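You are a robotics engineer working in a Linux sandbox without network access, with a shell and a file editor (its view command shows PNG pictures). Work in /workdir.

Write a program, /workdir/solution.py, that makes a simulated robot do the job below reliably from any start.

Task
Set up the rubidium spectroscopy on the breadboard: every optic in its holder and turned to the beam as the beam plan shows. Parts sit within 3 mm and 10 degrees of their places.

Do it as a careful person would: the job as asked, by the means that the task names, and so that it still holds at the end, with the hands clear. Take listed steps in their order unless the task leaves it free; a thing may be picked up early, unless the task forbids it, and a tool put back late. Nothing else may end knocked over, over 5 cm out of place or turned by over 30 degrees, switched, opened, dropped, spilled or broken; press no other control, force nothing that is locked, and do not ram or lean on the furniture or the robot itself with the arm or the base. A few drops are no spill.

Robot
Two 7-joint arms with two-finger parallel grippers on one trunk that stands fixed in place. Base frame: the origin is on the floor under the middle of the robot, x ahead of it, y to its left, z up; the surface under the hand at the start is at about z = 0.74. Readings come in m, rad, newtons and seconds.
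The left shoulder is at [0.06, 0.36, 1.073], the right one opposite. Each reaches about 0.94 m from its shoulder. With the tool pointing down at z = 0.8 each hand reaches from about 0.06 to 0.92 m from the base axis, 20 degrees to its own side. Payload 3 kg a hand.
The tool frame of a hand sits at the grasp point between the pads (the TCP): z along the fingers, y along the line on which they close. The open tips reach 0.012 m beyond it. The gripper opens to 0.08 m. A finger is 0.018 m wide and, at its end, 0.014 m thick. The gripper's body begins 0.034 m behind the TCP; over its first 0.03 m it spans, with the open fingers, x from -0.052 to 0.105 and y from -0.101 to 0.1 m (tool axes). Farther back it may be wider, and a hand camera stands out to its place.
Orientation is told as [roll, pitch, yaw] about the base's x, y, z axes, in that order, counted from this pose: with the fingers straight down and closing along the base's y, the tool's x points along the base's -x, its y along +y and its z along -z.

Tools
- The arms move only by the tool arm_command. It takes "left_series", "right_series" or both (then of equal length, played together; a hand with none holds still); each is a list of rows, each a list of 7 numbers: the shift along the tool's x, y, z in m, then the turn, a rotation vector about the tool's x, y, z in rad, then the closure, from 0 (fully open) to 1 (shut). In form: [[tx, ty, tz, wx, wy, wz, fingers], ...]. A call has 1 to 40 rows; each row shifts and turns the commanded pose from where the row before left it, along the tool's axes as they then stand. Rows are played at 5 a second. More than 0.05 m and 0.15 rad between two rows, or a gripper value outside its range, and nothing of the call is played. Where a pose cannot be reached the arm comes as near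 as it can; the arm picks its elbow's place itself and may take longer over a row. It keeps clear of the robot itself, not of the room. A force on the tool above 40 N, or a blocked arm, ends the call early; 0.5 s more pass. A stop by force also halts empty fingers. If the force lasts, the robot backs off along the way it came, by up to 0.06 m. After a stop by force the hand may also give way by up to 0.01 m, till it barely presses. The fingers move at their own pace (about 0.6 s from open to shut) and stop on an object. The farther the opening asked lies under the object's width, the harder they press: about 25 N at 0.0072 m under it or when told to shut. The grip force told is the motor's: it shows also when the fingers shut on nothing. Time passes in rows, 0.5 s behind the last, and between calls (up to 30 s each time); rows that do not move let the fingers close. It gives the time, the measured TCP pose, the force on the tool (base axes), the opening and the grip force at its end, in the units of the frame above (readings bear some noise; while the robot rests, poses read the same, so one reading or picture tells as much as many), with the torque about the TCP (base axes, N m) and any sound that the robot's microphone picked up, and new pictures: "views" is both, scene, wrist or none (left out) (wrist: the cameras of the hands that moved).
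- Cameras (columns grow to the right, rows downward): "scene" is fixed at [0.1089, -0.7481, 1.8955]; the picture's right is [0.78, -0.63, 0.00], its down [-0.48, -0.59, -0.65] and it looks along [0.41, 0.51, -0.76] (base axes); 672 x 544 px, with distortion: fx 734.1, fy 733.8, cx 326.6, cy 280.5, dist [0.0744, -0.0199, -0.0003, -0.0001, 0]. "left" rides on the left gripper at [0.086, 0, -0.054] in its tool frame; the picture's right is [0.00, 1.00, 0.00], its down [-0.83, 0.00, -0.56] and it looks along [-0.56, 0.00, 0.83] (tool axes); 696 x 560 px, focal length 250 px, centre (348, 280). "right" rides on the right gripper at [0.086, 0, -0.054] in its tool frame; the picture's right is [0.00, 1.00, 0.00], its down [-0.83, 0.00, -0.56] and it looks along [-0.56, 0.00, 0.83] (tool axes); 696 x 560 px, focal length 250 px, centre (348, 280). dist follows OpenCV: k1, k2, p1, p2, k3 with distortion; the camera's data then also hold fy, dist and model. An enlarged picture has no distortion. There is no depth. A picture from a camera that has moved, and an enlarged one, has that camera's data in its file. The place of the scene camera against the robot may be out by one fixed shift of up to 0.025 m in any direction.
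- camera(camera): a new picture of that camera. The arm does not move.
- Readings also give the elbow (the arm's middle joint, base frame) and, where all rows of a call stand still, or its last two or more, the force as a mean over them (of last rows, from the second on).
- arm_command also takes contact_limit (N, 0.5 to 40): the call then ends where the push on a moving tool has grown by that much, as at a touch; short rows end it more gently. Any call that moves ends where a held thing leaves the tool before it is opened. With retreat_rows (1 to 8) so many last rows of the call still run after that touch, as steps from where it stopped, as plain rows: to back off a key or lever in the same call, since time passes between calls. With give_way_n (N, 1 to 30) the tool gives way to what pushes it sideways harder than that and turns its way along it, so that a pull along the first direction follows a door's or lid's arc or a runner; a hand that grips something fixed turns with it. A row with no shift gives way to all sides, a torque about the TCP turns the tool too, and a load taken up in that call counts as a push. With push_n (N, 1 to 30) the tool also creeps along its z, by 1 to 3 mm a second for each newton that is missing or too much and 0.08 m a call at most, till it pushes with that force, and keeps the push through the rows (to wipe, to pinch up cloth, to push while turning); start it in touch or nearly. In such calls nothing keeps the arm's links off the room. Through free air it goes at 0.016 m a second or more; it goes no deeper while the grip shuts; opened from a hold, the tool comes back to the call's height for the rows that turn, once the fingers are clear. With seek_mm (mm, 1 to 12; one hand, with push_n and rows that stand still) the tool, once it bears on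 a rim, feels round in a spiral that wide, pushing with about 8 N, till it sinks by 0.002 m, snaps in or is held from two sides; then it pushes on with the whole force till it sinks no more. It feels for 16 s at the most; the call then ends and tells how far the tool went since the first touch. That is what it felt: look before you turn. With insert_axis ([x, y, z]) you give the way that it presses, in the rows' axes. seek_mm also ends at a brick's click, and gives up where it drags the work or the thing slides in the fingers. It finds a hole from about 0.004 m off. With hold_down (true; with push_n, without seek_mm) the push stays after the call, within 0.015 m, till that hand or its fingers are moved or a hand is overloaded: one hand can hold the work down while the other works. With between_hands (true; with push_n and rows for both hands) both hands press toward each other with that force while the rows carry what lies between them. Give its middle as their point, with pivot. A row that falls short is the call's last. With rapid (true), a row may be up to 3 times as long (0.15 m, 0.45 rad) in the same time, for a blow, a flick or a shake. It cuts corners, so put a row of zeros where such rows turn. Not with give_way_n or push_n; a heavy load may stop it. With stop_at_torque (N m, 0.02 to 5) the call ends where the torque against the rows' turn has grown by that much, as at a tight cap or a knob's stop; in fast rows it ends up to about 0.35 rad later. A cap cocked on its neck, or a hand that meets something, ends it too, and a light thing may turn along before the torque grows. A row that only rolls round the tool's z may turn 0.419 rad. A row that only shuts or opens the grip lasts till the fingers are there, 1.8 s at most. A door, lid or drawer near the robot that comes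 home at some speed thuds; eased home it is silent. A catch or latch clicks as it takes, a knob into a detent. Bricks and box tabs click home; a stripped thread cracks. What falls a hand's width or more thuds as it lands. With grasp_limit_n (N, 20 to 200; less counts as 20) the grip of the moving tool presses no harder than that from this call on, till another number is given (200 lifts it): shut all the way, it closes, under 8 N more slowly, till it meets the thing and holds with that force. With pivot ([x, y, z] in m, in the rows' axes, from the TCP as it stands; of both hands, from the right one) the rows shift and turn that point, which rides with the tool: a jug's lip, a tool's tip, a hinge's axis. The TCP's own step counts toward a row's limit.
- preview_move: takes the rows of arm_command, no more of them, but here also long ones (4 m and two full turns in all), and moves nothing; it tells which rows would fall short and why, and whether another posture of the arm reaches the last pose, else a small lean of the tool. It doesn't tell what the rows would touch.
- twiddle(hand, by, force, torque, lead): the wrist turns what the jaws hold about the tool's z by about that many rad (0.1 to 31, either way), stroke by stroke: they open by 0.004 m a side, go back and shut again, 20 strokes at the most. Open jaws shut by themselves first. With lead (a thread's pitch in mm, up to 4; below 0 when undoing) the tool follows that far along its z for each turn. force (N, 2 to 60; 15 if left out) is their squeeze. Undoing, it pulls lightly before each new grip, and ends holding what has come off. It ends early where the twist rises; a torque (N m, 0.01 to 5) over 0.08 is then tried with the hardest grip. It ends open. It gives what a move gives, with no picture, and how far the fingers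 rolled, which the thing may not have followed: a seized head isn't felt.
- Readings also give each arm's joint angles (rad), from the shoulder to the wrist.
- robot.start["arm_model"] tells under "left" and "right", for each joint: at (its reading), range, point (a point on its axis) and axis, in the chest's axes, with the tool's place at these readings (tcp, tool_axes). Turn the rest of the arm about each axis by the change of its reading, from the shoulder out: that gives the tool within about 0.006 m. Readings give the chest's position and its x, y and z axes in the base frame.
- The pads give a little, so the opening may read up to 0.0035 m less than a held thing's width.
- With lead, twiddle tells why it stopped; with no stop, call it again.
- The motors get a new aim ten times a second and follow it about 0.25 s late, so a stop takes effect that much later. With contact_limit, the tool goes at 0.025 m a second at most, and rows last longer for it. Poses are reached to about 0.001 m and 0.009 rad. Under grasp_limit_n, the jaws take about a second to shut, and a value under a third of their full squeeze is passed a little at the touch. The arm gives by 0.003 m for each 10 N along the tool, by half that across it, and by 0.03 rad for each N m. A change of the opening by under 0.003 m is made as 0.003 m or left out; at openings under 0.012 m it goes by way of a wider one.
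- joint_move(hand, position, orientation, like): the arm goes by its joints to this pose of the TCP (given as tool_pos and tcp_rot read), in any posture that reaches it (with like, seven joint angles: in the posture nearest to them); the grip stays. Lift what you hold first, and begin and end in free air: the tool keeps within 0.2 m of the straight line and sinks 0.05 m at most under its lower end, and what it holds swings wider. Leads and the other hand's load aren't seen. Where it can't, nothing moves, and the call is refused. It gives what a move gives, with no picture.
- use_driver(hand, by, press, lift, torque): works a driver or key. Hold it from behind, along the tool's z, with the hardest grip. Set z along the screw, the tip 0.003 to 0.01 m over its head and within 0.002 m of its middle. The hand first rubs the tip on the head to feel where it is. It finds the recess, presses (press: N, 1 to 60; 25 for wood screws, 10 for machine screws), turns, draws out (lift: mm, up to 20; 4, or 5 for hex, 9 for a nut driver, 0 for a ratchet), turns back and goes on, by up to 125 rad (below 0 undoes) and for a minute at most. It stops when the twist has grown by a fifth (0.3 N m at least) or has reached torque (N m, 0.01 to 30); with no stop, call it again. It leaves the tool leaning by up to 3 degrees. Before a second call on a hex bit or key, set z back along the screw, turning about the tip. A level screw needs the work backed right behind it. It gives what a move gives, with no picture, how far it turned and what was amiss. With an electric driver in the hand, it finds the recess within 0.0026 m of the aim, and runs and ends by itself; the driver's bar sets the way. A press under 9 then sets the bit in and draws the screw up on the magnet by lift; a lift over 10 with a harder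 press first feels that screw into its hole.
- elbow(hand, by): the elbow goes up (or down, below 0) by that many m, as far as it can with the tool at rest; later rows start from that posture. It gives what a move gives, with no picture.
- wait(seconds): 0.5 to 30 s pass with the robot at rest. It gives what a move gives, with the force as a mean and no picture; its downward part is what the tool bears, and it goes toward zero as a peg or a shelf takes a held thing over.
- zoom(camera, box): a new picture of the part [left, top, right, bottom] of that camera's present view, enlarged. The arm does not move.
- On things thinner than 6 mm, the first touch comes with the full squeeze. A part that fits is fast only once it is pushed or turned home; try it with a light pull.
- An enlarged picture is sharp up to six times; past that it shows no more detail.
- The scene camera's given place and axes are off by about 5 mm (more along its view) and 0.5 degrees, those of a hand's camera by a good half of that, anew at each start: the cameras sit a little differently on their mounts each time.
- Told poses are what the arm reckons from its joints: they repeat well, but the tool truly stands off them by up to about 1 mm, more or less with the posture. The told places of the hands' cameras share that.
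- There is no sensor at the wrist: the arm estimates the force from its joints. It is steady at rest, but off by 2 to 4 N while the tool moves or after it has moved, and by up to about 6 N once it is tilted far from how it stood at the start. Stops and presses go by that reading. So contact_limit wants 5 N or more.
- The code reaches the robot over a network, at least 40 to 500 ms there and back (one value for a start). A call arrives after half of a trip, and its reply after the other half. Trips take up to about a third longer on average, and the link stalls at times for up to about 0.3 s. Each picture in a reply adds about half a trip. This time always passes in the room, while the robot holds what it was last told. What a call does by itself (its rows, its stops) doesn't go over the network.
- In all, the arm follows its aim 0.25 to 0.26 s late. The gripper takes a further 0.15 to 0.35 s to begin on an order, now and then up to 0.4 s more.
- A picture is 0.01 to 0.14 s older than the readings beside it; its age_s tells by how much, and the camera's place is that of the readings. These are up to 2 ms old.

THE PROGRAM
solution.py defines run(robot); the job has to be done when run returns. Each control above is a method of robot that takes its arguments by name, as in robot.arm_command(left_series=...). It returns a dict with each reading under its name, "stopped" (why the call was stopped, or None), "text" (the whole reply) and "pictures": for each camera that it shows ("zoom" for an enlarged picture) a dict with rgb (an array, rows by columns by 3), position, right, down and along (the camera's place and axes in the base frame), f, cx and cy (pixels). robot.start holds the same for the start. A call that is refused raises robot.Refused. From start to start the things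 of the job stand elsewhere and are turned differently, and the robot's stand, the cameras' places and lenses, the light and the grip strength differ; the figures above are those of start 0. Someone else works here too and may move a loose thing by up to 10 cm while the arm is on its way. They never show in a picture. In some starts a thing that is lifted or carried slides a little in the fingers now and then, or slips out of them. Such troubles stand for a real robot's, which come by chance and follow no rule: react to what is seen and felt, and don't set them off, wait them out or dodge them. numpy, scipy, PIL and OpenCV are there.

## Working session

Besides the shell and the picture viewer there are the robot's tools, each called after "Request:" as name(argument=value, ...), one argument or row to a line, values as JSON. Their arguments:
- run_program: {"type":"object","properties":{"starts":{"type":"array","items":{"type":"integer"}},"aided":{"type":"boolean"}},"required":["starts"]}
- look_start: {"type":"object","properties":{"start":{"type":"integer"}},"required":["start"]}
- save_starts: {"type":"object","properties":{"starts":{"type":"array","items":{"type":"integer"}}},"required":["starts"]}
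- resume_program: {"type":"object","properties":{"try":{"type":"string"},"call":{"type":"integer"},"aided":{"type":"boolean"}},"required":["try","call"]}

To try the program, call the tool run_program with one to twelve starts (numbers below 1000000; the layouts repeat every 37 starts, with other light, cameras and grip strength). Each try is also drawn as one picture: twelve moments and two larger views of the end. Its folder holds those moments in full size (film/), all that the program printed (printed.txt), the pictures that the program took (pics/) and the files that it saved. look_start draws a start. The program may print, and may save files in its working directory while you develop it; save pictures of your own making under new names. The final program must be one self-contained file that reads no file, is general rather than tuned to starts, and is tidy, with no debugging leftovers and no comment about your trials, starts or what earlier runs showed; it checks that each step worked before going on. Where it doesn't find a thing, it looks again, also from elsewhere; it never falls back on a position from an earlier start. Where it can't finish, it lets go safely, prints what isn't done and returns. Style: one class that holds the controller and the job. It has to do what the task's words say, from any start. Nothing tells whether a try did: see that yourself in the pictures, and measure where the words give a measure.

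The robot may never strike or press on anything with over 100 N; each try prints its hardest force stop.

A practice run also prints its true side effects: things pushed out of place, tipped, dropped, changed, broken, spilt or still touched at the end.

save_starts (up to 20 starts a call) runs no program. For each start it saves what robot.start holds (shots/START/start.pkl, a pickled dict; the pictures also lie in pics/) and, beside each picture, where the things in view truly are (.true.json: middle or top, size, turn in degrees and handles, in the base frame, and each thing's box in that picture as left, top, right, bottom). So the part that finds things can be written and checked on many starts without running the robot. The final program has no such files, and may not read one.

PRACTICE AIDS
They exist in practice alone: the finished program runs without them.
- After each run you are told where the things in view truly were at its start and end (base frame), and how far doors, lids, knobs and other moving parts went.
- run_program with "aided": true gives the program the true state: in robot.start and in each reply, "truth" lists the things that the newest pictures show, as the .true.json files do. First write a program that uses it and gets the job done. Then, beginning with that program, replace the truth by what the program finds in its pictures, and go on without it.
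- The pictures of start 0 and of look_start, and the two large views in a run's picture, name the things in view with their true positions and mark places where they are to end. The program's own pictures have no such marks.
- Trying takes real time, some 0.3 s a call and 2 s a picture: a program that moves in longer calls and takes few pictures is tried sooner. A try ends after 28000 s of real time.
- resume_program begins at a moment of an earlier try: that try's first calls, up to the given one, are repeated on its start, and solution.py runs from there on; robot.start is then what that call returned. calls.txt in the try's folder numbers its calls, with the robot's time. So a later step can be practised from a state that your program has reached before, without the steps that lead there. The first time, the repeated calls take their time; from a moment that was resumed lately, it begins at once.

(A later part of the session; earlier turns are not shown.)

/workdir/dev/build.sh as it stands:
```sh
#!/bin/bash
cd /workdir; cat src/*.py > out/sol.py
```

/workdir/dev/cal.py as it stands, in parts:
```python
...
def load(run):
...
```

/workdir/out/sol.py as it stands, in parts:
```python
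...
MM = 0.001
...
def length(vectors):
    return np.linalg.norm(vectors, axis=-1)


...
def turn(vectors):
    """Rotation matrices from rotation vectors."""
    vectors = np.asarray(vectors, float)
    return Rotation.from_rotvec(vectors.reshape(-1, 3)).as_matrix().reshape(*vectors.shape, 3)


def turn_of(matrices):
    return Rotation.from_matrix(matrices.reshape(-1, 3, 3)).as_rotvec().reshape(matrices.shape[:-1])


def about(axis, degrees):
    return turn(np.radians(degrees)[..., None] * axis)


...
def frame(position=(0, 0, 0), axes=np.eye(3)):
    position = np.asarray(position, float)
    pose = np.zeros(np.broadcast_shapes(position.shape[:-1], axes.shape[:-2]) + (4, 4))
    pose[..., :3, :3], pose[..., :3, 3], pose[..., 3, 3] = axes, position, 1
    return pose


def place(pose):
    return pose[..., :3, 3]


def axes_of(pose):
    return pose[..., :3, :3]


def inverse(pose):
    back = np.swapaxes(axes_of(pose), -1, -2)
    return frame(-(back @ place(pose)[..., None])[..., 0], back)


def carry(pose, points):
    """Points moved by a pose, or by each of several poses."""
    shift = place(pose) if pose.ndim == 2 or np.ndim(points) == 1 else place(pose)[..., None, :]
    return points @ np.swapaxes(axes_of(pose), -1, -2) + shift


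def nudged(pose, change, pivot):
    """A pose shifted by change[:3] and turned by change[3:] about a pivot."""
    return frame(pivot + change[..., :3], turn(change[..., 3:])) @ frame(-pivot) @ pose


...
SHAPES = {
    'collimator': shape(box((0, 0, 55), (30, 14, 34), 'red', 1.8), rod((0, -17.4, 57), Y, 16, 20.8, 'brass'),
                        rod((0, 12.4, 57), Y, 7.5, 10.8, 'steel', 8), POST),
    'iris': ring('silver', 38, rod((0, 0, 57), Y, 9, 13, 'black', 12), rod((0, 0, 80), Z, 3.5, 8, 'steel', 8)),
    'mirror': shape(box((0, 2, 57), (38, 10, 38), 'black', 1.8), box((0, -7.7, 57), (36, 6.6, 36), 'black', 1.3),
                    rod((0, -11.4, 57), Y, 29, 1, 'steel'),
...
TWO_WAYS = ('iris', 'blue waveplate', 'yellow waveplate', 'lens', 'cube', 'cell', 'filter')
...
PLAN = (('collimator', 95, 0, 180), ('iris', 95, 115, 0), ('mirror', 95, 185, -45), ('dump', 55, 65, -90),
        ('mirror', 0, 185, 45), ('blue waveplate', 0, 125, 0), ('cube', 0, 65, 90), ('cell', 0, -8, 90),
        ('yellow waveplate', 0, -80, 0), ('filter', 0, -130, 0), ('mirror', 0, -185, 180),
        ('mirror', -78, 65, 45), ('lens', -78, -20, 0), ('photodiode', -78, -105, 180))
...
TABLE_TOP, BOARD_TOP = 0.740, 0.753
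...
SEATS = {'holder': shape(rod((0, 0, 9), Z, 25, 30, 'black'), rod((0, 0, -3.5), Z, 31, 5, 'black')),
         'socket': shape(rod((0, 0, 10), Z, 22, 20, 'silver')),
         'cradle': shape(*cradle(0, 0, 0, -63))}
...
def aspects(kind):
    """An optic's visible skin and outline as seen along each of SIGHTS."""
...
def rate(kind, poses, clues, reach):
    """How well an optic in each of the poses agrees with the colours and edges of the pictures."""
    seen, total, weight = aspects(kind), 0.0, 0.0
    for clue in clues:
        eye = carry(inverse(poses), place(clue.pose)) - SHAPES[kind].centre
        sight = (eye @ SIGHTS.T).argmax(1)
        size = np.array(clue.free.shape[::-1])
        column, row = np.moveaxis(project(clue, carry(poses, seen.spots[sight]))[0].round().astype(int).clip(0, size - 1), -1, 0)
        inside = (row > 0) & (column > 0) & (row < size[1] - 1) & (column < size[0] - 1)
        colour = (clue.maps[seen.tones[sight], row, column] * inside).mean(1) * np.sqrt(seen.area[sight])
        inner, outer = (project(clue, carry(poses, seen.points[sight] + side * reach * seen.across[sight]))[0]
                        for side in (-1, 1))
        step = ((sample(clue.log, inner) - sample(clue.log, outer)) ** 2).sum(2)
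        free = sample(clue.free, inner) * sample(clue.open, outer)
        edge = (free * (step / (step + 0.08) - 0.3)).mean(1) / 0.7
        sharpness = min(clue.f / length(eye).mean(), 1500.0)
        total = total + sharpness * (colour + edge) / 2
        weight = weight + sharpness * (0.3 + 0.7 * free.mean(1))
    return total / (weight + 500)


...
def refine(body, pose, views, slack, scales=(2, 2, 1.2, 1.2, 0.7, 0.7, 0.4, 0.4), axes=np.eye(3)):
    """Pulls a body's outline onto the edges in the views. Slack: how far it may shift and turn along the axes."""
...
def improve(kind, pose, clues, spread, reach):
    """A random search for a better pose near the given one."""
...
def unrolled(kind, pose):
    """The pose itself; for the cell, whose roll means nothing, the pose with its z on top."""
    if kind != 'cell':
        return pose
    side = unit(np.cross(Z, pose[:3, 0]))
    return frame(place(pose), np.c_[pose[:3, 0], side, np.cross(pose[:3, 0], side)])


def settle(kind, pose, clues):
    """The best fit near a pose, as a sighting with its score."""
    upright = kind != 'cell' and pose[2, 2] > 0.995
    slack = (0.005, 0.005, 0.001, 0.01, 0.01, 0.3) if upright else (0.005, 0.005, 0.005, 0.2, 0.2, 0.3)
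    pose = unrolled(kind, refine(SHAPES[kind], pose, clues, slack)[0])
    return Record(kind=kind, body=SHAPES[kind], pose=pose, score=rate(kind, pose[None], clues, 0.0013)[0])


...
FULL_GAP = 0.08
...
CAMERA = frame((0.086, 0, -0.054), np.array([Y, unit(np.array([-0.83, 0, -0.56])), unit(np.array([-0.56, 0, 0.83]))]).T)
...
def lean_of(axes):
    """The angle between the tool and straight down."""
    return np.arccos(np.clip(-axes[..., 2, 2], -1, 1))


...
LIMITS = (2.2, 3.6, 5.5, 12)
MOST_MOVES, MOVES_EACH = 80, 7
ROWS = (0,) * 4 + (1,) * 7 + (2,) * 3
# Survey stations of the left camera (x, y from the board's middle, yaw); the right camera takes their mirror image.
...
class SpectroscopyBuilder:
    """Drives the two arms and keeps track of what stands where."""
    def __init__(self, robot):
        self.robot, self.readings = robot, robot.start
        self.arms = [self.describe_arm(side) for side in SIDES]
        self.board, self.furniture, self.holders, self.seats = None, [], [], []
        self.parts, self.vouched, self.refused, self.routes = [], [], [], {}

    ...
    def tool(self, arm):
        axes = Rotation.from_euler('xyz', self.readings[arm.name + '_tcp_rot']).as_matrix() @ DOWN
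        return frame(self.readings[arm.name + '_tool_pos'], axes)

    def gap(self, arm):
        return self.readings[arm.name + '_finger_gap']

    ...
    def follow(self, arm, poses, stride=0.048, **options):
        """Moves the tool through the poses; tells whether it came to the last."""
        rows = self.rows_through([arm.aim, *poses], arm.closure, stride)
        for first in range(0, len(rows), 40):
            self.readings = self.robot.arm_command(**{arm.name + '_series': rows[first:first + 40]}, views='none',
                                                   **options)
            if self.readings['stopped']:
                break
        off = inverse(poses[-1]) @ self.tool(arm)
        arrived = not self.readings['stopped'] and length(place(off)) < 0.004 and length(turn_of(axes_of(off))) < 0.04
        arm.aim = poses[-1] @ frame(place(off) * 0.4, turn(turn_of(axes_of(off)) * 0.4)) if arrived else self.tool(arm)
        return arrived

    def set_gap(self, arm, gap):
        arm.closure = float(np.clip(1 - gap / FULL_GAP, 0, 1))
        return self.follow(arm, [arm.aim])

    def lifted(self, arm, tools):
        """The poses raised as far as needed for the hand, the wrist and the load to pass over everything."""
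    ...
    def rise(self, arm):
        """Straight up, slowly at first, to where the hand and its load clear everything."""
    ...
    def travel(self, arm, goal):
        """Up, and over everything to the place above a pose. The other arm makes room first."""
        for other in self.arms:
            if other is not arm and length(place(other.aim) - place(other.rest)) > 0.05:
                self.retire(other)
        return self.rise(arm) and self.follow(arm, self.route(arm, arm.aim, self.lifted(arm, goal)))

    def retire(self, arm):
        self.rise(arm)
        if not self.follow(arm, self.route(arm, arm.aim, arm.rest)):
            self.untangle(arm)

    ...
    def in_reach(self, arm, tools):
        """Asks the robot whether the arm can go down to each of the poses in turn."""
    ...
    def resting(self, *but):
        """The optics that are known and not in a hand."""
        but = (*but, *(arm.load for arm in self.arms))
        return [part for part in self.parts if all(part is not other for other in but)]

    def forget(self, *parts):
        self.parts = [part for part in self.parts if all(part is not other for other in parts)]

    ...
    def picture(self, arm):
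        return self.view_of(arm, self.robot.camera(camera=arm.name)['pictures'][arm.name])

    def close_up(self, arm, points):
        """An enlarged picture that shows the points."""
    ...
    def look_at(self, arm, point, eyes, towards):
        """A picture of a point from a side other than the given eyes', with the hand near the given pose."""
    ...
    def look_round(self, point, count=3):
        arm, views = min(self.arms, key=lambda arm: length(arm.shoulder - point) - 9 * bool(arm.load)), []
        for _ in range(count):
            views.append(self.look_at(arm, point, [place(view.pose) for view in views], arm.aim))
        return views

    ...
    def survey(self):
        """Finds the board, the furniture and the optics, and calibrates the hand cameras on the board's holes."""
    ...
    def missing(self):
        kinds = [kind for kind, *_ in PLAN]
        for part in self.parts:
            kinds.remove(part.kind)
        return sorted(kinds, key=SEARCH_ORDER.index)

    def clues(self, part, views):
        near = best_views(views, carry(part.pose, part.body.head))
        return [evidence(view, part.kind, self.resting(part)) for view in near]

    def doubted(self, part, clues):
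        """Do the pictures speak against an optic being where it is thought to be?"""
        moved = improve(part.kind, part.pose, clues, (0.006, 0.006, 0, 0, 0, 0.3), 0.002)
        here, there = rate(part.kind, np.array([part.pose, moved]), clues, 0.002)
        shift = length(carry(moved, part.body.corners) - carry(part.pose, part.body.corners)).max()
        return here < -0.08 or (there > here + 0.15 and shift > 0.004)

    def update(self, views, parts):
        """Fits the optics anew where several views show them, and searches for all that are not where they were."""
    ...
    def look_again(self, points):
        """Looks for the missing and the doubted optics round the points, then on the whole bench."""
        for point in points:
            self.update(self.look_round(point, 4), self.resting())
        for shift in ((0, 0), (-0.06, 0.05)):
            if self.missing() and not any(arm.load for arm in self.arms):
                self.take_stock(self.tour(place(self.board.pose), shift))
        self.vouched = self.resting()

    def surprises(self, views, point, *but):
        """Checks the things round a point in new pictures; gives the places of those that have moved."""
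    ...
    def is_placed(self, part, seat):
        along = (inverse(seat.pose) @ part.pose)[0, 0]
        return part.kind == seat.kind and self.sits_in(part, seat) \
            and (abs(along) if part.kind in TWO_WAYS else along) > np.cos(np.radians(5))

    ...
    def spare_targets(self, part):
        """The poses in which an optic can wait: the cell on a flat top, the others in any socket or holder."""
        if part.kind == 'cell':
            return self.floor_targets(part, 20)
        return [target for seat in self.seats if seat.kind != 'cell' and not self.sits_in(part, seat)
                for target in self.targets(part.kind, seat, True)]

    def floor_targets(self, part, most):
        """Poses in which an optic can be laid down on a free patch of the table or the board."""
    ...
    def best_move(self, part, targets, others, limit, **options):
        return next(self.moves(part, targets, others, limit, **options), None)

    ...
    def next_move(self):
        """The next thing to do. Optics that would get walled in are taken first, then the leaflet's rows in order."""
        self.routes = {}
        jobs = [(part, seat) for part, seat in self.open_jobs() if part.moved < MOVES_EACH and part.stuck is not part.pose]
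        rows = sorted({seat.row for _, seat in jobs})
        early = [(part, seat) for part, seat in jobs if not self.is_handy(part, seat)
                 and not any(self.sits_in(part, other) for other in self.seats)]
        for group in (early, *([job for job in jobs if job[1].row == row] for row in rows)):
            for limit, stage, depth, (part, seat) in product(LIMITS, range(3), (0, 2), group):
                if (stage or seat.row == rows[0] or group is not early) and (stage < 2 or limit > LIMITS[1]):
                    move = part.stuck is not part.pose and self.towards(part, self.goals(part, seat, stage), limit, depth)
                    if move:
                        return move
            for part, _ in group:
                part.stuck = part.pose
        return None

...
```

```bash
cd /workdir && sed -n '/taking and putting/,$p' src/f_steps.py
```

```text
    # ------------------------------------------------------------ taking and putting

    def creep(self, arm, *poses):
        """Moves slowly and stops at a touch."""
        return self.follow(arm, poses, contact_limit=8)

    def still_as_known(self, views, point, *but):
        """Are the things round a point where they were? If not, they are found again."""
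        places = self.surprises(views, point, *but)
        if places:
            self.look_again(places[:2])
        return not places

    def remeasure(self, move, views):
        """Fits the optic in close views and gives the move adjusted to that, or None."""
        part = move.part
        clues = self.clues(part, views)
        sighting = settle(part.kind, part.pose, clues)
        part.pose = sighting.pose
        newest = self.clues(part, views[-1:])
        if sighting.score < 0.1 or (newest and self.doubted(part, newest)):
            self.look_again([carry(part.pose, part.body.centre)])
            return None
        same = move.hold[None], np.array([move.width]), np.array([move.gap]), np.zeros(1)
        for choices in (same, None):
            for option in self.moves(part, [move.target], self.resting(part), arms=[move.arm], choices=choices):
                return option
        return None

    def inspect(self, move):
        """Looks at an optic from the side and from right over it; gives the move, with the hand over it, or None."""
        arm, part = move.arm, move.part
        self.set_gap(arm, FULL_GAP)
        centre, grasp = carry(part.pose, part.body.centre), part.pose @ move.hold
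        eyes, views = [place(self.lifted(arm, grasp) @ CAMERA)], []
        for _ in range(1 if part.pose[2, 2] > 0.99 else 2):
            views.append(self.look_at(arm, centre, eyes, grasp))
            eyes.append(place(views[-1].pose))
        move = self.still_as_known(views, centre, part) and self.remeasure(move, views)
        for _ in range(3):
            if not move:
                break
            grasp, goal = part.pose @ move.hold, move.target.pose @ move.hold
            if not self.in_reach(arm, [grasp, goal]):
                self.refused.append((arm.side, goal if self.in_reach(arm, [grasp]) else grasp))
                break
            tips = carry(grasp, np.array([(x, y, 0.012) for x in (-0.01, 0.01) for y in (-0.055, 0.055)]))
            clearance = carry(part.pose, part.body.corners)[:, 2].max() + 0.012 - tips[:, 2].min()
            if not (self.travel(arm, grasp) and self.set_gap(arm, move.gap)):
                self.refused.append((arm.side, grasp))
                self.untangle(arm)
                break
            if not self.creep(arm, frame(Z * clearance) @ grasp):
                self.look_again([centre])
                break
            views.append(self.picture(arm))
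            planned, move = move, self.still_as_known(views[-1:], centre, part) and self.remeasure(move, views)
            if move and np.array_equal(move.hold, planned.hold) and move.gap == planned.gap:
                return move
        return None

    def grip(self, move):
        """Goes down round the optic and shuts the fingers; tells whether they hold it."""
        arm, part = move.arm, move.part
        grasp = part.pose @ move.hold
        self.vouched = []
        if self.creep(arm, frame(Z * (arm.aim[2, 3] - grasp[2, 3])) @ grasp, grasp):
            off = place(inverse(self.tool(arm)) @ grasp) * (1, 0, 1)
            self.set_gap(arm, 0)
            if -0.004 < self.gap(arm) - move.width < 0.0025:
                arm.load, arm.hold = part, frame(off) @ inverse(move.hold)
                return True
            self.set_gap(arm, max(move.gap, self.gap(arm) + 0.008))
        part.misses += 1
        if part.misses > 1:
            self.refused.append((arm.side, grasp))
        self.look_again([carry(part.pose, part.body.centre)])
        return False

    def holding(self, arm, width):
        return self.gap(arm) > width / 2

    def measure_load(self, arm, view):
        """Fits the optic in the fingers, where it may have slid or swung."""
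        body, pose, axes = arm.load.body, view.tool @ arm.hold, axes_of(view.tool)
        view = Record(**{**vars(view), 'open': view.past_hand})
        fits = [refine(body, pose, [view], (0.002, 0.0005, 0.001, 0.02, 0.06, 0.03), axes=axes)]
        for x, z, swung in product((-0.005, 0, 0.005), (0, 0.005, 0.01), (-0.2, 0, 0.2)):
            start = nudged(pose, np.r_[axes @ (x, 0, z), axes[:, 1] * swung], carry(arm.aim, np.zeros(3)))
            fitted, support = refine(body, start, [view], (0.004, 0.0005, 0.004, 0.02, 0.2, 0.03), axes=axes)
            fits.append((fitted, support - 0.04))
        arm.hold = inverse(view.tool) @ max(fits, key=lambda fit: fit[1])[0]

    def sight_seat(self, arm, target):
        """The target's pose as an enlarged picture of the load over its seat shows it."""
        seat, body = target.seat, SEATS[target.seat.style]
        pose = seat.pose @ frame(axes=about(Z, 90))
        rim = carry(pose, body.corners[body.corners[:, 2] > -0.03])
        view = self.close_up(arm, np.r_[rim, carry(arm.aim @ arm.hold, arm.load.body.corners)])
        self.measure_load(arm, view)
        slack = 0.0015 if seat.kind else 0.003
        fitted, support = refine(body, pose, [view], (slack, slack, 0.0002, 0.001, 0.001, 0.01))
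        return fitted @ inverse(pose) @ target.pose if support > 0.3 else target.pose

    def lower(self, arm, target):
        """Lowers the load into a seat or onto a top; tells whether it got all the way."""
        if target.seat is None:
            goal = target.pose @ inverse(arm.hold)
            self.creep(arm, self.lifted(arm, goal), frame(-Z * MM) @ goal)
            return abs(self.tool(arm)[2, 3] - goal[2, 3]) < 0.004
        hover = frame(Z * (0.022 if target.seat.for_cell else 0.034))
        goal = target.pose @ inverse(arm.hold)
        if not self.creep(arm, self.lifted(arm, goal), hover @ goal):
            return False
        for attempt in range(4):
            goal = self.sight_seat(arm, target) @ inverse(arm.hold)
            self.creep(arm, hover @ goal, frame(-Z * 0.0025) @ goal)
            short = self.tool(arm)[2, 3] - goal[2, 3]
            if short < 0.0025:
                return True
            if attempt and not target.seat.for_cell and self.feel_way_in(arm, goal):
                return True
            self.follow(arm, [frame(Z * (place(hover @ goal) - place(arm.aim))) @ arm.aim], 0.01)
        return False

    def feel_way_in(self, arm, goal):
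        """Lets a post that stands on a holder's rim feel its way into the bore."""
        down = [float(v) for v in -arm.aim[2, :3]]
        self.follow(arm, [arm.aim] * 2, push_n=10, seek_mm=5, insert_axis=down)
        arm.aim = self.tool(arm)
        if arm.aim[2, 3] - goal[2, 3] < 0.02:
            self.creep(arm, frame(Z * (goal[2, 3] - 0.0025 - arm.aim[2, 3])) @ arm.aim)
        return self.tool(arm)[2, 3] - goal[2, 3] < 0.0025

    def release(self, arm, gap, pose):
        """Opens the fingers, rises and looks at what was put down."""
        part, arm.load = arm.load, None
        part.pose, self.vouched = unrolled(part.kind, pose), []
        self.set_gap(arm, gap)
        self.rise(arm)
        self.set_gap(arm, FULL_GAP)
        clues = self.clues(part, [self.picture(arm)])
        sighting = settle(part.kind, part.pose, clues)
        if sighting.score < 0.1 or length(carry(sighting.pose, part.body.corners) - carry(part.pose, part.body.corners)).max() > 0.003:
            self.look_again([place(part.pose)])

    def in_hand_move(self, move, targets):
        arm = move.arm
        held = inverse(arm.hold)[None], np.array([move.width]), np.array([move.gap]), np.zeros(1)
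        for gap in (move.gap, move.width + 0.005):
            for option in self.moves(move.part, targets, self.resting(), arms=[arm], choices=(*held[:2], np.array([gap]), held[3])):
                return option
        return None

    def deliver(self, move):
        """Carries the optic to its target and puts it there; if that fails, to a spare seat or back."""
        arm, part, width = move.arm, move.part, self.gap(move.arm)
        failed = []
        for _ in range(6):
            arrived = self.travel(arm, move.target.pose @ inverse(arm.hold))
            if not self.holding(arm, width):
                break
            view = self.picture(arm)
            self.measure_load(arm, view)
            self.still_as_known([view], place(move.target.pose))
            chosen = move.target.seat
            option = None
            for targets in ([move.target], self.spare_targets(part, True), self.floor_targets(part)):
                option = option or self.in_hand_move(move, [t for t in targets if t.seat is None or not any(
                    length(place(t.pose) - spot) < 0.005 for spot in failed)])
            if option is None:
                break
            if option.target is move.target and arrived and length(place(view.tool) - place(arm.aim)) < 0.004:
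                if self.lower(arm, move.target):
                    return self.release(arm, option.gap, move.target.pose)
                failed.append(place(move.target.pose))
                self.vouched = []
            elif option.target is move.target and not arrived:
                self.refused.append((arm.side, move.target.pose @ inverse(arm.hold)))
            move = option
        spot = place(arm.aim)
        self.let_go(arm)
        self.look_again([np.r_[spot[:2], BOARD_TOP]])

    def let_go(self, arm):
        """Sets down whatever the hand holds, right where it is, and opens the fingers."""
        if arm.load and self.gap(arm) > 0.005:
            self.creep(arm, frame(Z * (TABLE_TOP - arm.aim[2, 3])) @ arm.aim)
        if arm.load:
            self.forget(arm.load)
            self.set_gap(arm, self.gap(arm) + 0.015)
            arm.load = None
        self.rise(arm)

    # ------------------------------------------------------------ the whole job

    def check_board(self):
        """Looks at the finished set-up from both sides."""
        views = []
        for x, y in ((0.05, 0.15), (0.05, 0.03), (-0.04, 0.03), (-0.03, -0.14)):
            views += self.look_round(carry(self.board.pose, np.array([x, y, 0.06])), 2)
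        self.update(views, self.resting())

    def build(self):
        self.survey()
        checked = False
        for _ in range(MOST_MOVES):
            move = self.next_move()
            if move:
                checked = False
                move = self.inspect(move)
                if move and self.grip(move):
                    move.part.moved += 1
                    self.deliver(move)
            elif checked:
                break
            else:
                self.check_board()
                self.look_again([])
                checked = True

    def run(self):
        try:
            self.build()
        except (self.robot.Refused, RuntimeError) as trouble:
            print('Stopped early:', trouble)
        for arm in self.arms:
            self.let_go(arm)
            self.retire(arm)
        left = [seat.kind for seat in self.seats if seat.kind and not any(
            self.is_placed(part, seat) for part in self.parts)] if self.board else [kind for kind, *_ in PLAN]
        print('Not in place: ' + ', '.join(left) if left else 'All optics are in place.')


def run(robot):
    SpectroscopyBuilder(robot).run()
```

```bash
cd /workdir && python - <<'EOF'
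p='src/f_steps.py'; s=open(p).read()
a=s.index("    # ------------------------------------------------------------ taking and putting")
open(p,'w').write(s[:a].rstrip()+"\n")
s=open(p).read()
s=s.replace("""        rows = sorted({seat.row for _, seat in jobs})
""","""        jobs.sort(key=lambda job: job[0].kind not in LOW_OPTICS)
        rows = sorted({seat.row for _, seat in jobs})
""")
open(p,'w').write(s)
p='src/e_job.py'; s=open(p).read()
s=s.replace("ROWS = (0,)","LOW_OPTICS = ('cube', 'cell')\nROWS = (0,)")
s=s.replace("""        arm.aim = poses[-1] @ frame(place(off) * 0.4, turn(turn_of(axes_of(off)) * 0.4)) if arrived else self.tool(arm)
        return arrived
""","""        trust = 0.3 if len(rows) > 3 else 0.0
        arm.aim = poses[-1] @ frame(place(off) * trust, turn(turn_of(axes_of(off)) * trust)) if arrived else self.tool(arm)
        return arrived
""")
s=s.replace("""            if self.missing() and not any(arm.load for arm in self.arms):
""","""            if self.missing() and self.tours < MOST_TOURS and not any(arm.load for arm in self.arms):
""")
s=s.replace("""        views = []
        for arm in self.arms:
            self.set_gap(arm, FULL_GAP)
""","""        views, self.tours = [], self.tours + 1
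        for arm in self.arms:
            self.rise(arm)
            self.set_gap(arm, FULL_GAP)
""")
s=s.replace("self.parts, self.vouched, self.refused, self.routes = [], [], [], {}","self.parts, self.vouched, self.refused, self.routes, self.tours = [], [], [], {}, 0")
s=s.replace("MOST_MOVES, MOVES_EACH = 80, 7","MOST_MOVES, MOVES_EACH, MOST_TOURS = 80, 7, 9")
open(p,'w').write(s)
p='src/c_vision.py'; s=open(p).read()
s=s.replace("seen, total, weight = aspects(kind), 0.0, 0.0","seen, total, weight = aspects(kind), np.zeros(len(poses)), 0.0")
open(p,'w').write(s)
EOF
cat > src/g_steps.py <<'EOF'

    # ------------------------------------------------------------ taking

    def creep(self, arm, *poses):
        """Moves slowly and stops at a touch."""
        return self.follow(arm, poses, contact_limit=8)

    def still_as_known(self, views, point, *but):
        """Are the things round a point where they were? If not, they are found again."""
        places = self.surprises(views, point, *but)
        if places:
            self.look_again(places[:2])
        return not places

    def remeasure(self, move, views):
        """Fits the optic in close views and gives the move adjusted to that, or None."""
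        part = move.part
        sighting = settle(part.kind, part.pose, self.clues(part, views))
        part.pose = sighting.pose
        if sighting.score < 0.1 or self.doubted(part, self.clues(part, views[-1:])):
            self.look_again([carry(part.pose, part.body.centre)])
            return None
        for ways, more in (([move.way], 0.7), (None, 1.5)):
            option = self.best_move(part, [move.target], self.resting(part), move.cost + more, arms=[move.arm], ways=ways)
            if option:
                return option
        return None

    def inspect(self, move):
        """Looks at an optic from the side and from right over it; gives the move, with the hand over it, or None."""
        arm, part = move.arm, move.part
        self.rise(arm)
        if arm.closure > 0:
            self.set_gap(arm, FULL_GAP)
        centre, grasp = carry(part.pose, part.body.centre), part.pose @ move.hold
        eyes, views = [place(self.lifted(arm, grasp) @ CAMERA)], []
        for _ in range(1 if part.pose[2, 2] > 0.99 else 2):
            views.append(self.look_at(arm, centre, eyes, grasp))
            eyes.append(place(views[-1].pose))
        move = self.still_as_known(views, centre, part) and self.remeasure(move, views)
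        for _ in range(3):
            if not move:
                break
            grasp, goal = part.pose @ move.hold, move.target.pose @ move.hold
            if not self.in_reach(arm, [grasp, goal]):
                self.refused.append((arm.side, move.target.pose @ move.way.pose if self.in_reach(arm, [grasp])
                                     else part.pose @ move.way.pose))
                break
            if not self.travel(arm, grasp):
                self.refused.append((arm.side, part.pose @ move.way.pose))
                self.untangle(arm)
                break
            self.set_gap(arm, move.gap)
            tips = carry(grasp, np.array(list(product((-0.01, 0.01), (-0.055, 0.055), [0.012]))))
            clearance = carry(part.pose, part.body.corners)[:, 2].max() + 0.012 - tips[:, 2].min()
            if not self.creep(arm, frame(Z * min(clearance, arm.aim[2, 3] - grasp[2, 3])) @ grasp):
                self.mishap(move)
                break
            views.append(self.picture(arm))
            way, move = move.way, self.still_as_known(views[-1:], centre, part) and self.remeasure(move, views)
            if move and move.way is way:
                return move
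        return None

    def mishap(self, move):
        """After a bump or an empty grip: looks again, and gives up a grasp that has failed before."""
        move.part.misses += 1
        if move.part.misses > 1:
            self.refused.append((move.arm.side, move.part.pose @ move.way.pose))
        self.look_again([carry(move.part.pose, move.part.body.centre)])

    def grip(self, move):
        """Goes down round the optic and shuts the fingers; tells whether they hold it."""
        arm, grasp = move.arm, move.part.pose @ move.hold
        self.vouched = []
        if abs(self.gap(arm) - move.gap) > 0.002:
            self.set_gap(arm, move.gap)
        self.creep(arm, frame(Z * (arm.aim[2, 3] - grasp[2, 3])) @ grasp, grasp)
        off = place(inverse(self.tool(arm)) @ grasp)
        if length(off) < 0.003:
            self.set_gap(arm, 0)
            if -0.004 < self.gap(arm) - move.way.width < 0.004:
                arm.load, arm.hold = move.part, frame(off * (1, 0, 1)) @ inverse(move.hold)
                return True
            self.set_gap(arm, max(move.gap, self.gap(arm) + 0.008))
        self.mishap(move)
        return False

    # ------------------------------------------------------------ putting

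    def holding(self, arm):
        return self.gap(arm) > 0.004

    def measure_load(self, arm, view):
        """Fits the optic in the fingers, where it may have slid or swung; tells how well the fit is borne out."""
        body, pose, axes = arm.load.body, view.tool @ arm.hold, axes_of(view.tool)
        view = Record(**{**vars(view), 'open': view.past_hand})
        fits = [refine(body, pose, [view], (0.002, 0.0005, 0.001, 0.02, 0.06, 0.03), axes=axes)]
        for x, z, swung in product((-0.005, 0, 0.005), (0, 0.005, 0.01), (-0.2, 0, 0.2)):
            start = nudged(pose, np.r_[axes @ (x, 0, z), axes[:, 1] * swung], place(view.tool))
            fitted, support = refine(body, start, [view], (0.004, 0.0005, 0.004, 0.02, 0.2, 0.03), axes=axes)
            fits.append((fitted, support - 0.04))
        fitted, support = max(fits, key=lambda fit: fit[1])
        arm.hold = inverse(view.tool) @ fitted
        return support

    def sight_seat(self, arm, target):
        """The target's pose as an enlarged picture of the load over its seat shows it."""
        kind = target.seat.kind
        body = SEATS['cradle' if kind == 'cell' else 'holder' if kind else 'socket']
        pose = target.seat.pose @ frame(axes=about(Z, 90))
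        rim = carry(pose, body.corners[body.corners[:, 2] > -0.02])
        view = self.close_up(arm, np.r_[rim, carry(arm.aim @ arm.hold, arm.load.body.corners)])
        self.measure_load(arm, view)
        slack = 0.0015 if kind else 0.003
        fitted, support = refine(body, pose, [view], (slack, slack, 0.0002, 0.001, 0.001, 0.01))
        return fitted @ inverse(pose) @ target.pose if support > 0.3 else target.pose

    def lower(self, arm, target):
        """Lowers the load into a seat or onto a top; tells whether it got all the way."""
        goal = target.pose @ inverse(arm.hold)
        if target.seat is None:
            self.creep(arm, self.lifted(arm, goal), frame(-Z * MM) @ goal)
            return self.holding(arm) and self.tool(arm)[2, 3] - goal[2, 3] < 0.004
        hover = frame(Z * (0.022 if target.seat.kind == 'cell' else 0.034))
        if not self.creep(arm, self.lifted(arm, goal), hover @ goal):
            return False
        for attempt in range(4):
            goal = self.sight_seat(arm, target) @ inverse(arm.hold)
            arm.aim = self.tool(arm)
            self.creep(arm, hover @ goal, frame(-Z * 0.0025) @ goal)
            if attempt and target.seat.kind != 'cell' and abs(self.tool(arm)[2, 3] - goal[2, 3] - 0.024) < 0.004:
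                self.feel_way_in(arm, goal)
            if not self.holding(arm) or self.tool(arm)[2, 3] - goal[2, 3] < 0.0025:
                return self.holding(arm)
            self.follow(arm, [frame(Z * (place(hover @ goal) - place(arm.aim))) @ arm.aim], 0.01)
        return False

    def feel_way_in(self, arm, goal):
        """Lets a post that stands on a holder's rim feel its way into the bore."""
        self.follow(arm, [arm.aim] * 2, push_n=10, seek_mm=5, insert_axis=[float(v) for v in -arm.aim[2, :3]])
        arm.aim = self.tool(arm)
        if 0 < arm.aim[2, 3] - goal[2, 3] < 0.021:
            self.creep(arm, frame(Z * (goal[2, 3] - 0.0025 - arm.aim[2, 3])) @ arm.aim)

    def release(self, move):
        """Opens the fingers, rises and looks at what was put down."""
        arm, part = move.arm, move.part
        arm.load, part.pose, self.vouched = None, unrolled(part.kind, move.target.pose), []
        self.set_gap(arm, move.gap)
        self.rise(arm)
        self.set_gap(arm, FULL_GAP)
        sighting = settle(part.kind, part.pose, self.clues(part, [self.picture(arm)]))
        shift = length(carry(sighting.pose, part.body.corners) - carry(part.pose, part.body.corners)).max()
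        if sighting.score < 0.1 or shift > 0.003:
            self.look_again([carry(part.pose, part.body.centre)])

    def with_load(self, move, failed):
        """The move as the optic now sits in the fingers: to its target, else to a spare seat or a free patch."""
        arm, part, width = move.arm, move.part, move.way.width
        holds = np.array([inverse(arm.hold)] * 2)
        way = Record(pose=holds[0], width=width, dislike=0, holds=holds, gaps=np.array([move.gap, width + 0.005]),
                     costs=np.array([0.0, 1.0]))
        for choices in (lambda: [move.target], lambda: self.spare_targets(part), lambda: self.floor_targets(part, 20)):
            targets = [target for target in choices() if all(length(place(target.pose) - spot) > 0.005 for spot in failed)]
            option = self.best_move(part, targets, self.resting(), LIMITS[-1], arms=[arm], ways=[way])
            if option:
                return option
        return None

    def deliver(self, move):
        """Carries the optic to its target and puts it there; if that fails, somewhere safe."""
        arm, failed = move.arm, []
        for _ in range(6):
            goal = move.target.pose @ inverse(arm.hold)
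            arrived = self.travel(arm, goal)
            if not self.holding(arm):
                break
            if not arrived:
                self.refused.append((arm.side, goal))
            view = self.picture(arm)
            if self.measure_load(arm, view) < 0.2:
                break
            calm = self.still_as_known([view], place(goal))
            target, move = move.target, self.with_load(move, failed)
            if not (move and self.holding(arm)):
                break
            if calm and move.target is target:
                if self.lower(arm, target):
                    self.release(move)
                    return
                if not self.holding(arm):
                    break
                failed.append(place(target.pose))
                self.look_again([place(target.pose)])
        self.let_go(arm)
        self.look_again([np.r_[place(arm.aim)[:2], BOARD_TOP]])

    def let_go(self, arm):
        """Sets down whatever the hand still holds on the nearest free patch, and opens the fingers."""
        if arm.load and self.holding(arm):
            spots = [place(target.pose) for target in self.floor_targets(arm.load, 40)]
            spot = min(spots, default=place(arm.aim),
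                       key=lambda spot: length(spot - place(arm.aim)) + length(spot - arm.shoulder))
            self.travel(arm, frame(spot, axes_of(arm.aim)))
            if self.holding(arm):
                self.creep(arm, frame(Z * (TABLE_TOP - arm.aim[2, 3])) @ arm.aim)
        if arm.load:
            self.forget(arm.load)
            self.set_gap(arm, self.gap(arm) + 0.015)
            arm.load = None
        self.rise(arm)

    # ------------------------------------------------------------ the whole job

    def check_board(self):
        """Measures every optic on the board once more, each from several sides."""
        views = []
        for x, y in ((0.05, 0.15), (0.03, 0.03), (-0.03, -0.14)):
            views += self.look_round(carry(self.board.pose, np.array([x, y, 0.06])))
        self.update(views, self.resting())
        self.look_again([])

    def build(self):
        self.survey()
        self.look_again([])
        checked = False
        for _ in range(MOST_MOVES):
            move = self.next_move()
            if move:
                checked, self.vouched = False, self.vouched if self.rechecking else []
                move = self.inspect(move)
                if move and self.grip(move):
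                    move.part.moved += 1
                    self.deliver(move)
            elif checked:
                break
            else:
                self.check_board()
                checked = True

    def run(self):
        try:
            self.build()
        except (self.robot.Refused, RuntimeError) as trouble:
            print('Stopped early:', trouble)
        for arm in self.arms:
            self.let_go(arm)
            self.retire(arm)
        done = [index for index, seat in enumerate(self.holders) if any(self.is_placed(p, seat) for p in self.parts)]
        left = [kind for index, (kind, *_) in enumerate(PLAN) if index not in done]
        print('Not in place: ' + ', '.join(left) if left else 'All optics are in place.')


def run(robot):
    SpectroscopyBuilder(robot).run()
EOF
python - <<'EOF'
p='/workdir/src/g_steps.py'; s=open(p).read()
s=s.replace("checked, self.vouched = False, self.vouched if self.rechecking else []","checked = False")
open(p,'w').write(s)
p='/workdir/src/e_job.py'; s=open(p).read()
s=s.replace("        self.vouched = self.resting()\n","        self.vouched = [part for part in self.resting()\n                        if any(length(carry(part.pose, part.body.centre) - point) < 0.03 for point in points)]\n")
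s=s.replace("""        moved = improve(part.kind, part.pose, clues, (0.006, 0.006, 0, 0, 0, 0.3), 0.002)
""","""        moved = improve(part.kind, part.pose, clues, (0.006, 0.006, 0, 0, 0, 0.3), 0.002)
""")
open(p,'w').write(s)
EOF
cat > dev/hook.py <<'EOF'


# ======== DEV HOOK (not part of the final file)
import pickle as _pk, time as _tm, traceback as _tb, os as _os
_NAMES={'rubidium vapour cell':'cell','mirror mount':'mirror','green lens holder':'lens','red beam collimator':'collimator','beam dump':'dump','orange photodiode':'photodiode','white iris':'iris','purple filter holder':'filter','splitter cube':'cube','blue waveplate':'blue waveplate','yellow waveplate':'yellow waveplate'}
class _Rec:
    def __init__(s,robot,keep=True):
        s.r=robot; s.start=robot.start; s.Refused=robot.Refused; s.n=0; s.truth=[]; s.clock=0; s.pics=0
        s.f=open('calls.pkl','wb') if keep else None; s.dump('start',{},robot.start); s.out=open('log.txt','w') if keep else None; s.t0=_tm.time()
    def dump(s,name,kw,r):
        if isinstance(r,dict):
            if r.get('truth'): s.truth=r['truth']
            s.clock=r.get('clock',s.clock); s.pics+=len(r.get('pictures') or {})
            if s.f: r={**r,'pictures':{k:{**p,'rgb':cv2.imencode('.png',p['rgb'],[cv2.IMWRITE_PNG_COMPRESSION,1])[1]} for k,p in (r.get('pictures') or {}).items()}}
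        if s.f: _pk.dump((name,kw,r),s.f); s.f.flush()
    def say(s,*a):
        line=f'[{s.n} {s.clock:.0f}s {_tm.time()-s.t0:.0f}r] '+' '.join(map(str,a))
        if s.out: s.out.write(line+'\n'); s.out.flush()
        else: print(line,flush=True)
    def __getattr__(s,name):
        def call(**kw):
            s.n+=1
            try: r=getattr(s.r,name)(**kw)
            except s.Refused as e: s.dump(name,kw,str(e)); s.say('REFUSED',name,e); raise
            s.dump(name,kw,r)
            if r.get('stopped') and 'contact_limit' not in kw: s.say('STOPPED',name,r['stopped'])
            if name=='preview_move' and 'every row is in reach' not in r['text']: s.say('PREVIEW',r['text'][:300].replace('\n',' '))
            for l in r.get('text','').split('\n'):
                if 'heard' in l or 'sound' in l or 'seek_mm' in kw and ':' not in l[:22]: s.say('TEXT',l[:300])
            return r
        return call
def _v(v,k=1e3): return '('+' '.join(f'{x*k:.1f}' for x in v)+')'
class _Dev(SpectroscopyBuilder):
    def say(s,*a): s.robot.say(*a)
    def err(s,kind,pose):
        T=[t for t in s.robot.truth if _NAMES.get(t['name'])==kind]
        if not T: return ''
        cs=SHAPES[kind].corners; cs=cs[cs[:,2]<{'iris':.077,'dump':.069}.get(kind,1)]; c=carry(pose,(cs.min(0)+cs.max(0))/2)
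        t=min(T,key=lambda t:length(c-t['centre'])); m=180 if kind in TWO_WAYS else 360
        yaw=(np.degrees(np.arctan2(pose[1,0],pose[0,0]))-t['yaw']+m/2)%m-m/2
        return f"ERR{_v(c-t['centre'])} y{yaw:.0f} t{np.degrees(np.arccos(np.clip(pose[2,2],-1,1))):.0f}/{t['tilt']}"
    def next_move(s):
        t=_tm.time(); m=super().next_move()
        if m:
            seat=m.target.seat; to='floor' if seat is None else 'HOME' if seat.kind==m.part.kind else 'holder' if seat.kind else 'socket'
            s.say(f"MOVE {m.part.kind}>{to} {m.arm.name} c{m.cost:.1f} w{m.way.width*1e3:.0f} g{m.gap*1e3:.0f} lean{np.degrees(lean_of(axes_of(m.part.pose@m.hold))):.0f}/{np.degrees(lean_of(axes_of(m.target.pose@m.hold))):.0f} from{_v(place(m.part.pose))} t{_tm.time()-t:.0f}")
        return m
    def take_stock(s,views):
        super().take_stock(views); s.say('STOCK board',_v(place(s.board.pose)),'missing',s.missing(),[f'{p.kind[:4]}{p.score*100:.0f}' for p in s.parts],[f'{f.score:.2f}' for f in s.furniture])
    def remeasure(s,move,views):
        old=move.part.pose; r=super().remeasure(move,views); p=move.part
        s.say('  meas',len(views),'shift',_v(place(p.pose)-place(old)),s.err(p.kind,p.pose),f'c{r.cost:.1f}' if r else 'NONE'); return r
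    def doubted(s,part,clues):
        r=super().doubted(part,clues)
        if r: s.say('  DOUBT',part.kind,len(clues),f'{rate(part.kind,part.pose[None],clues,0.002)[0]:.2f}',s.err(part.kind,part.pose))
        return r
    def look_again(s,points):
        if points: s.say('  LOOK AGAIN',[_v(p) for p in points])
        old={id(p):p.pose for p in s.parts}; keep=list(s.parts); super().look_again(points)
        for p in s.resting():
            if id(p) not in old or length(place(p.pose)-place(old[id(p)]))>0.002: s.say('   now',p.kind,_v(place(p.pose)),f'up{p.pose[2,2]:.2f} s{p.score:.2f}','new' if id(p) not in old else 'shifted',s.err(p.kind,p.pose))
        if s.missing(): s.say('   MISSING',s.missing())
    def grip(s,move):
        r=super().grip(move); s.say('  grip',r,f'gap{s.gap(move.arm)*1e3:.1f} F{s.readings[move.arm.name+"_grip_force"]}'); return r
    def mishap(s,move):
        s.say('  MISHAP',_v(place(s.tool(move.arm))-place(move.part.pose@move.hold)),f'gap{s.gap(move.arm)*1e3:.1f}',s.readings['stopped']); super().mishap(move)
    def measure_load(s,arm,view):
        old=arm.hold; r=super().measure_load(arm,view); c=arm.load.body.head
        s.say('  load',f's{r:.2f} d',_v(carry(arm.hold,c)-carry(old,c)),_v(turn_of(axes_of(arm.hold)@axes_of(old).T),57.3),f'gap{s.gap(arm)*1e3:.1f}',s.err(arm.load.kind,view.tool@arm.hold)); return r
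    def sight_seat(s,arm,target):
        r=super().sight_seat(arm,target); s.say('  seat',_v(place(r)-place(target.pose))); s.goal=r@inverse(arm.hold); return r
    def creep(s,arm,*poses):
        r=super().creep(arm,*poses)
        if not r: s.say('  touch',_v(place(s.tool(arm))-place(poses[-1])),'F',s.readings[arm.name+'_contact_force'],str(s.readings['stopped'])[:40])
        return r
    def lower(s,arm,target):
        r=super().lower(arm,target); s.say('  lower',r); return r
    def release(s,move):
        super().release(move); s.say('  put',s.err(move.part.kind,move.part.pose))
    def untangle(s,arm): s.say('  UNTANGLE',arm.name,_v(place(s.tool(arm)))); super().untangle(arm)
    def let_go(s,arm):
        if arm.load: s.say('  LET GO',arm.load.kind,f'gap{s.gap(arm)*1e3:.1f}',_v(place(s.tool(arm))))
        super().let_go(arm)
    def check_board(s):
        super().check_board()
        for seat in s.holders:
            ps=[p for p in s.parts if p.kind==seat.kind]
            if ps:
                p=min(ps,key=lambda p:length(place(p.pose)-place(seat.pose))); o=inverse(seat.pose)@p.pose; m=180 if p.kind in TWO_WAYS else 360
                s.say('  check',p.kind,_v(place(p.pose)-place(seat.pose)),f'y{(np.degrees(np.arctan2(o[1,0],o[0,0]))+m/2)%m-m/2:.1f}',s.is_placed(p,seat),s.err(p.kind,p.pose))
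def run(robot,keep=True):
    r=_Rec(robot,keep)
    try: _Dev(r).run()
    except Exception: r.say(_tb.format_exc()); print(_tb.format_exc()[-700:])
    print('calls',r.n,'pics',r.pics,'clock',r.clock,'real',round(_tm.time()-r.t0))
EOF
cat > dev/mk.sh <<'EOF'
#!/bin/bash
# mk.sh [final] : builds solution.py with (default) or without the dev hook
cd /workdir; dev/build.sh
if [ "$1" = final ]; then cp out/sol.py solution.py; else cat out/sol.py dev/hook.py > solution.py; fi
python -m py_compile solution.py && python -m pyflakes out/sol.py 2>/dev/null; wc -l solution.py
EOF
chmod +x dev/mk.sh; dev/mk.sh
```

```text
1774 solution.py
```

Request:
run_program(
  starts=[1],
  aided=true,
)

```text
start 1: the program ran to its end; ended at 2588 s after 1302 calls; force stops 0; side effects: none; picture: runs/008_start1/film.png
truly, at the start (base frame, m): rubidium vapour cell middle [0.674, -0.133, 0.765], turned -39.0 degrees; blue waveplate middle [0.574, 0.171, 0.789], turned -37.0 degrees; mirror mount middle [0.553, 0.058, 0.791], turned -49.0 degrees; orange photodiode middle [0.448, -0.022, 0.785], turned -150.0 degrees; white iris middle [0.624, -0.008, 0.791], turned 39.0 degrees; mirror mount middle [0.66, 0.051, 0.791], turned 57.0 degrees; purple filter holder middle [0.529, -0.013, 0.79], turned -96.0 degrees; splitter cube middle [0.435, 0.114, 0.773], turned -121.0 degrees; green lens holder middle [0.473, -0.263, 0.791], turned 107.0 degrees; mirror mount middle [0.756, -0.34, 0.778], turned 23.0 degrees; red beam collimator middle [0.384, -0.466, 0.776], turned 152.0 degrees; yellow waveplate middle [0.611, -0.547, 0.778], turned 45.0 degrees; mirror mount middle [0.58, -0.234, 0.791], turned -22.0 degrees; beam dump middle [0.608, -0.386,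 0.785], turned -148.0 degrees; post stand middle [0.554, 0.233, 0.755], turned -95.0 degrees; post stand middle [0.556, -0.444, 0.755], turned -91.0 degrees
truly, at the end (base frame, m): rubidium vapour cell middle [0.674, -0.133, 0.765], turned -39.0 degrees; blue waveplate middle [0.574, 0.171, 0.789], turned -37.0 degrees; mirror mount middle [0.439, 0.342, 0.778], turned -125.0 degrees; orange photodiode middle [0.448, -0.022, 0.785], turned -150.0 degrees; white iris middle [0.68, 0.025, 0.797], turned 0.0 degrees; mirror mount middle [0.686, 0.101, 0.797], turned -45.0 degrees; purple filter holder middle [0.529, -0.013, 0.79], turned -96.0 degrees; splitter cube middle [0.435, 0.114, 0.773], turned -121.0 degrees; green lens holder middle [0.473, -0.263, 0.791], turned 107.0 degrees; mirror mount middle [0.756, -0.34, 0.778], turned 23.0 degrees; red beam collimator middle [0.384, -0.466, 0.776], turned 152.0 degrees; yellow waveplate middle [0.611, -0.547, 0.778], turned 45.0 degrees; mirror mount middle [0.44, -0.541, 0.778], turned -31.0 degrees; beam dump middle [0.608, -0.386, 0.785], turned -148.0 degrees; post stand middle [0.556, -0.444, 0.755], turned -91.0 degrees
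Not in place: collimator, dump, mirror, blue waveplate, cube, cell, yellow waveplate, filter, mirror, mirror, lens, photodiode
calls 1302 pics 593 clock 2587.8 real 3433
```

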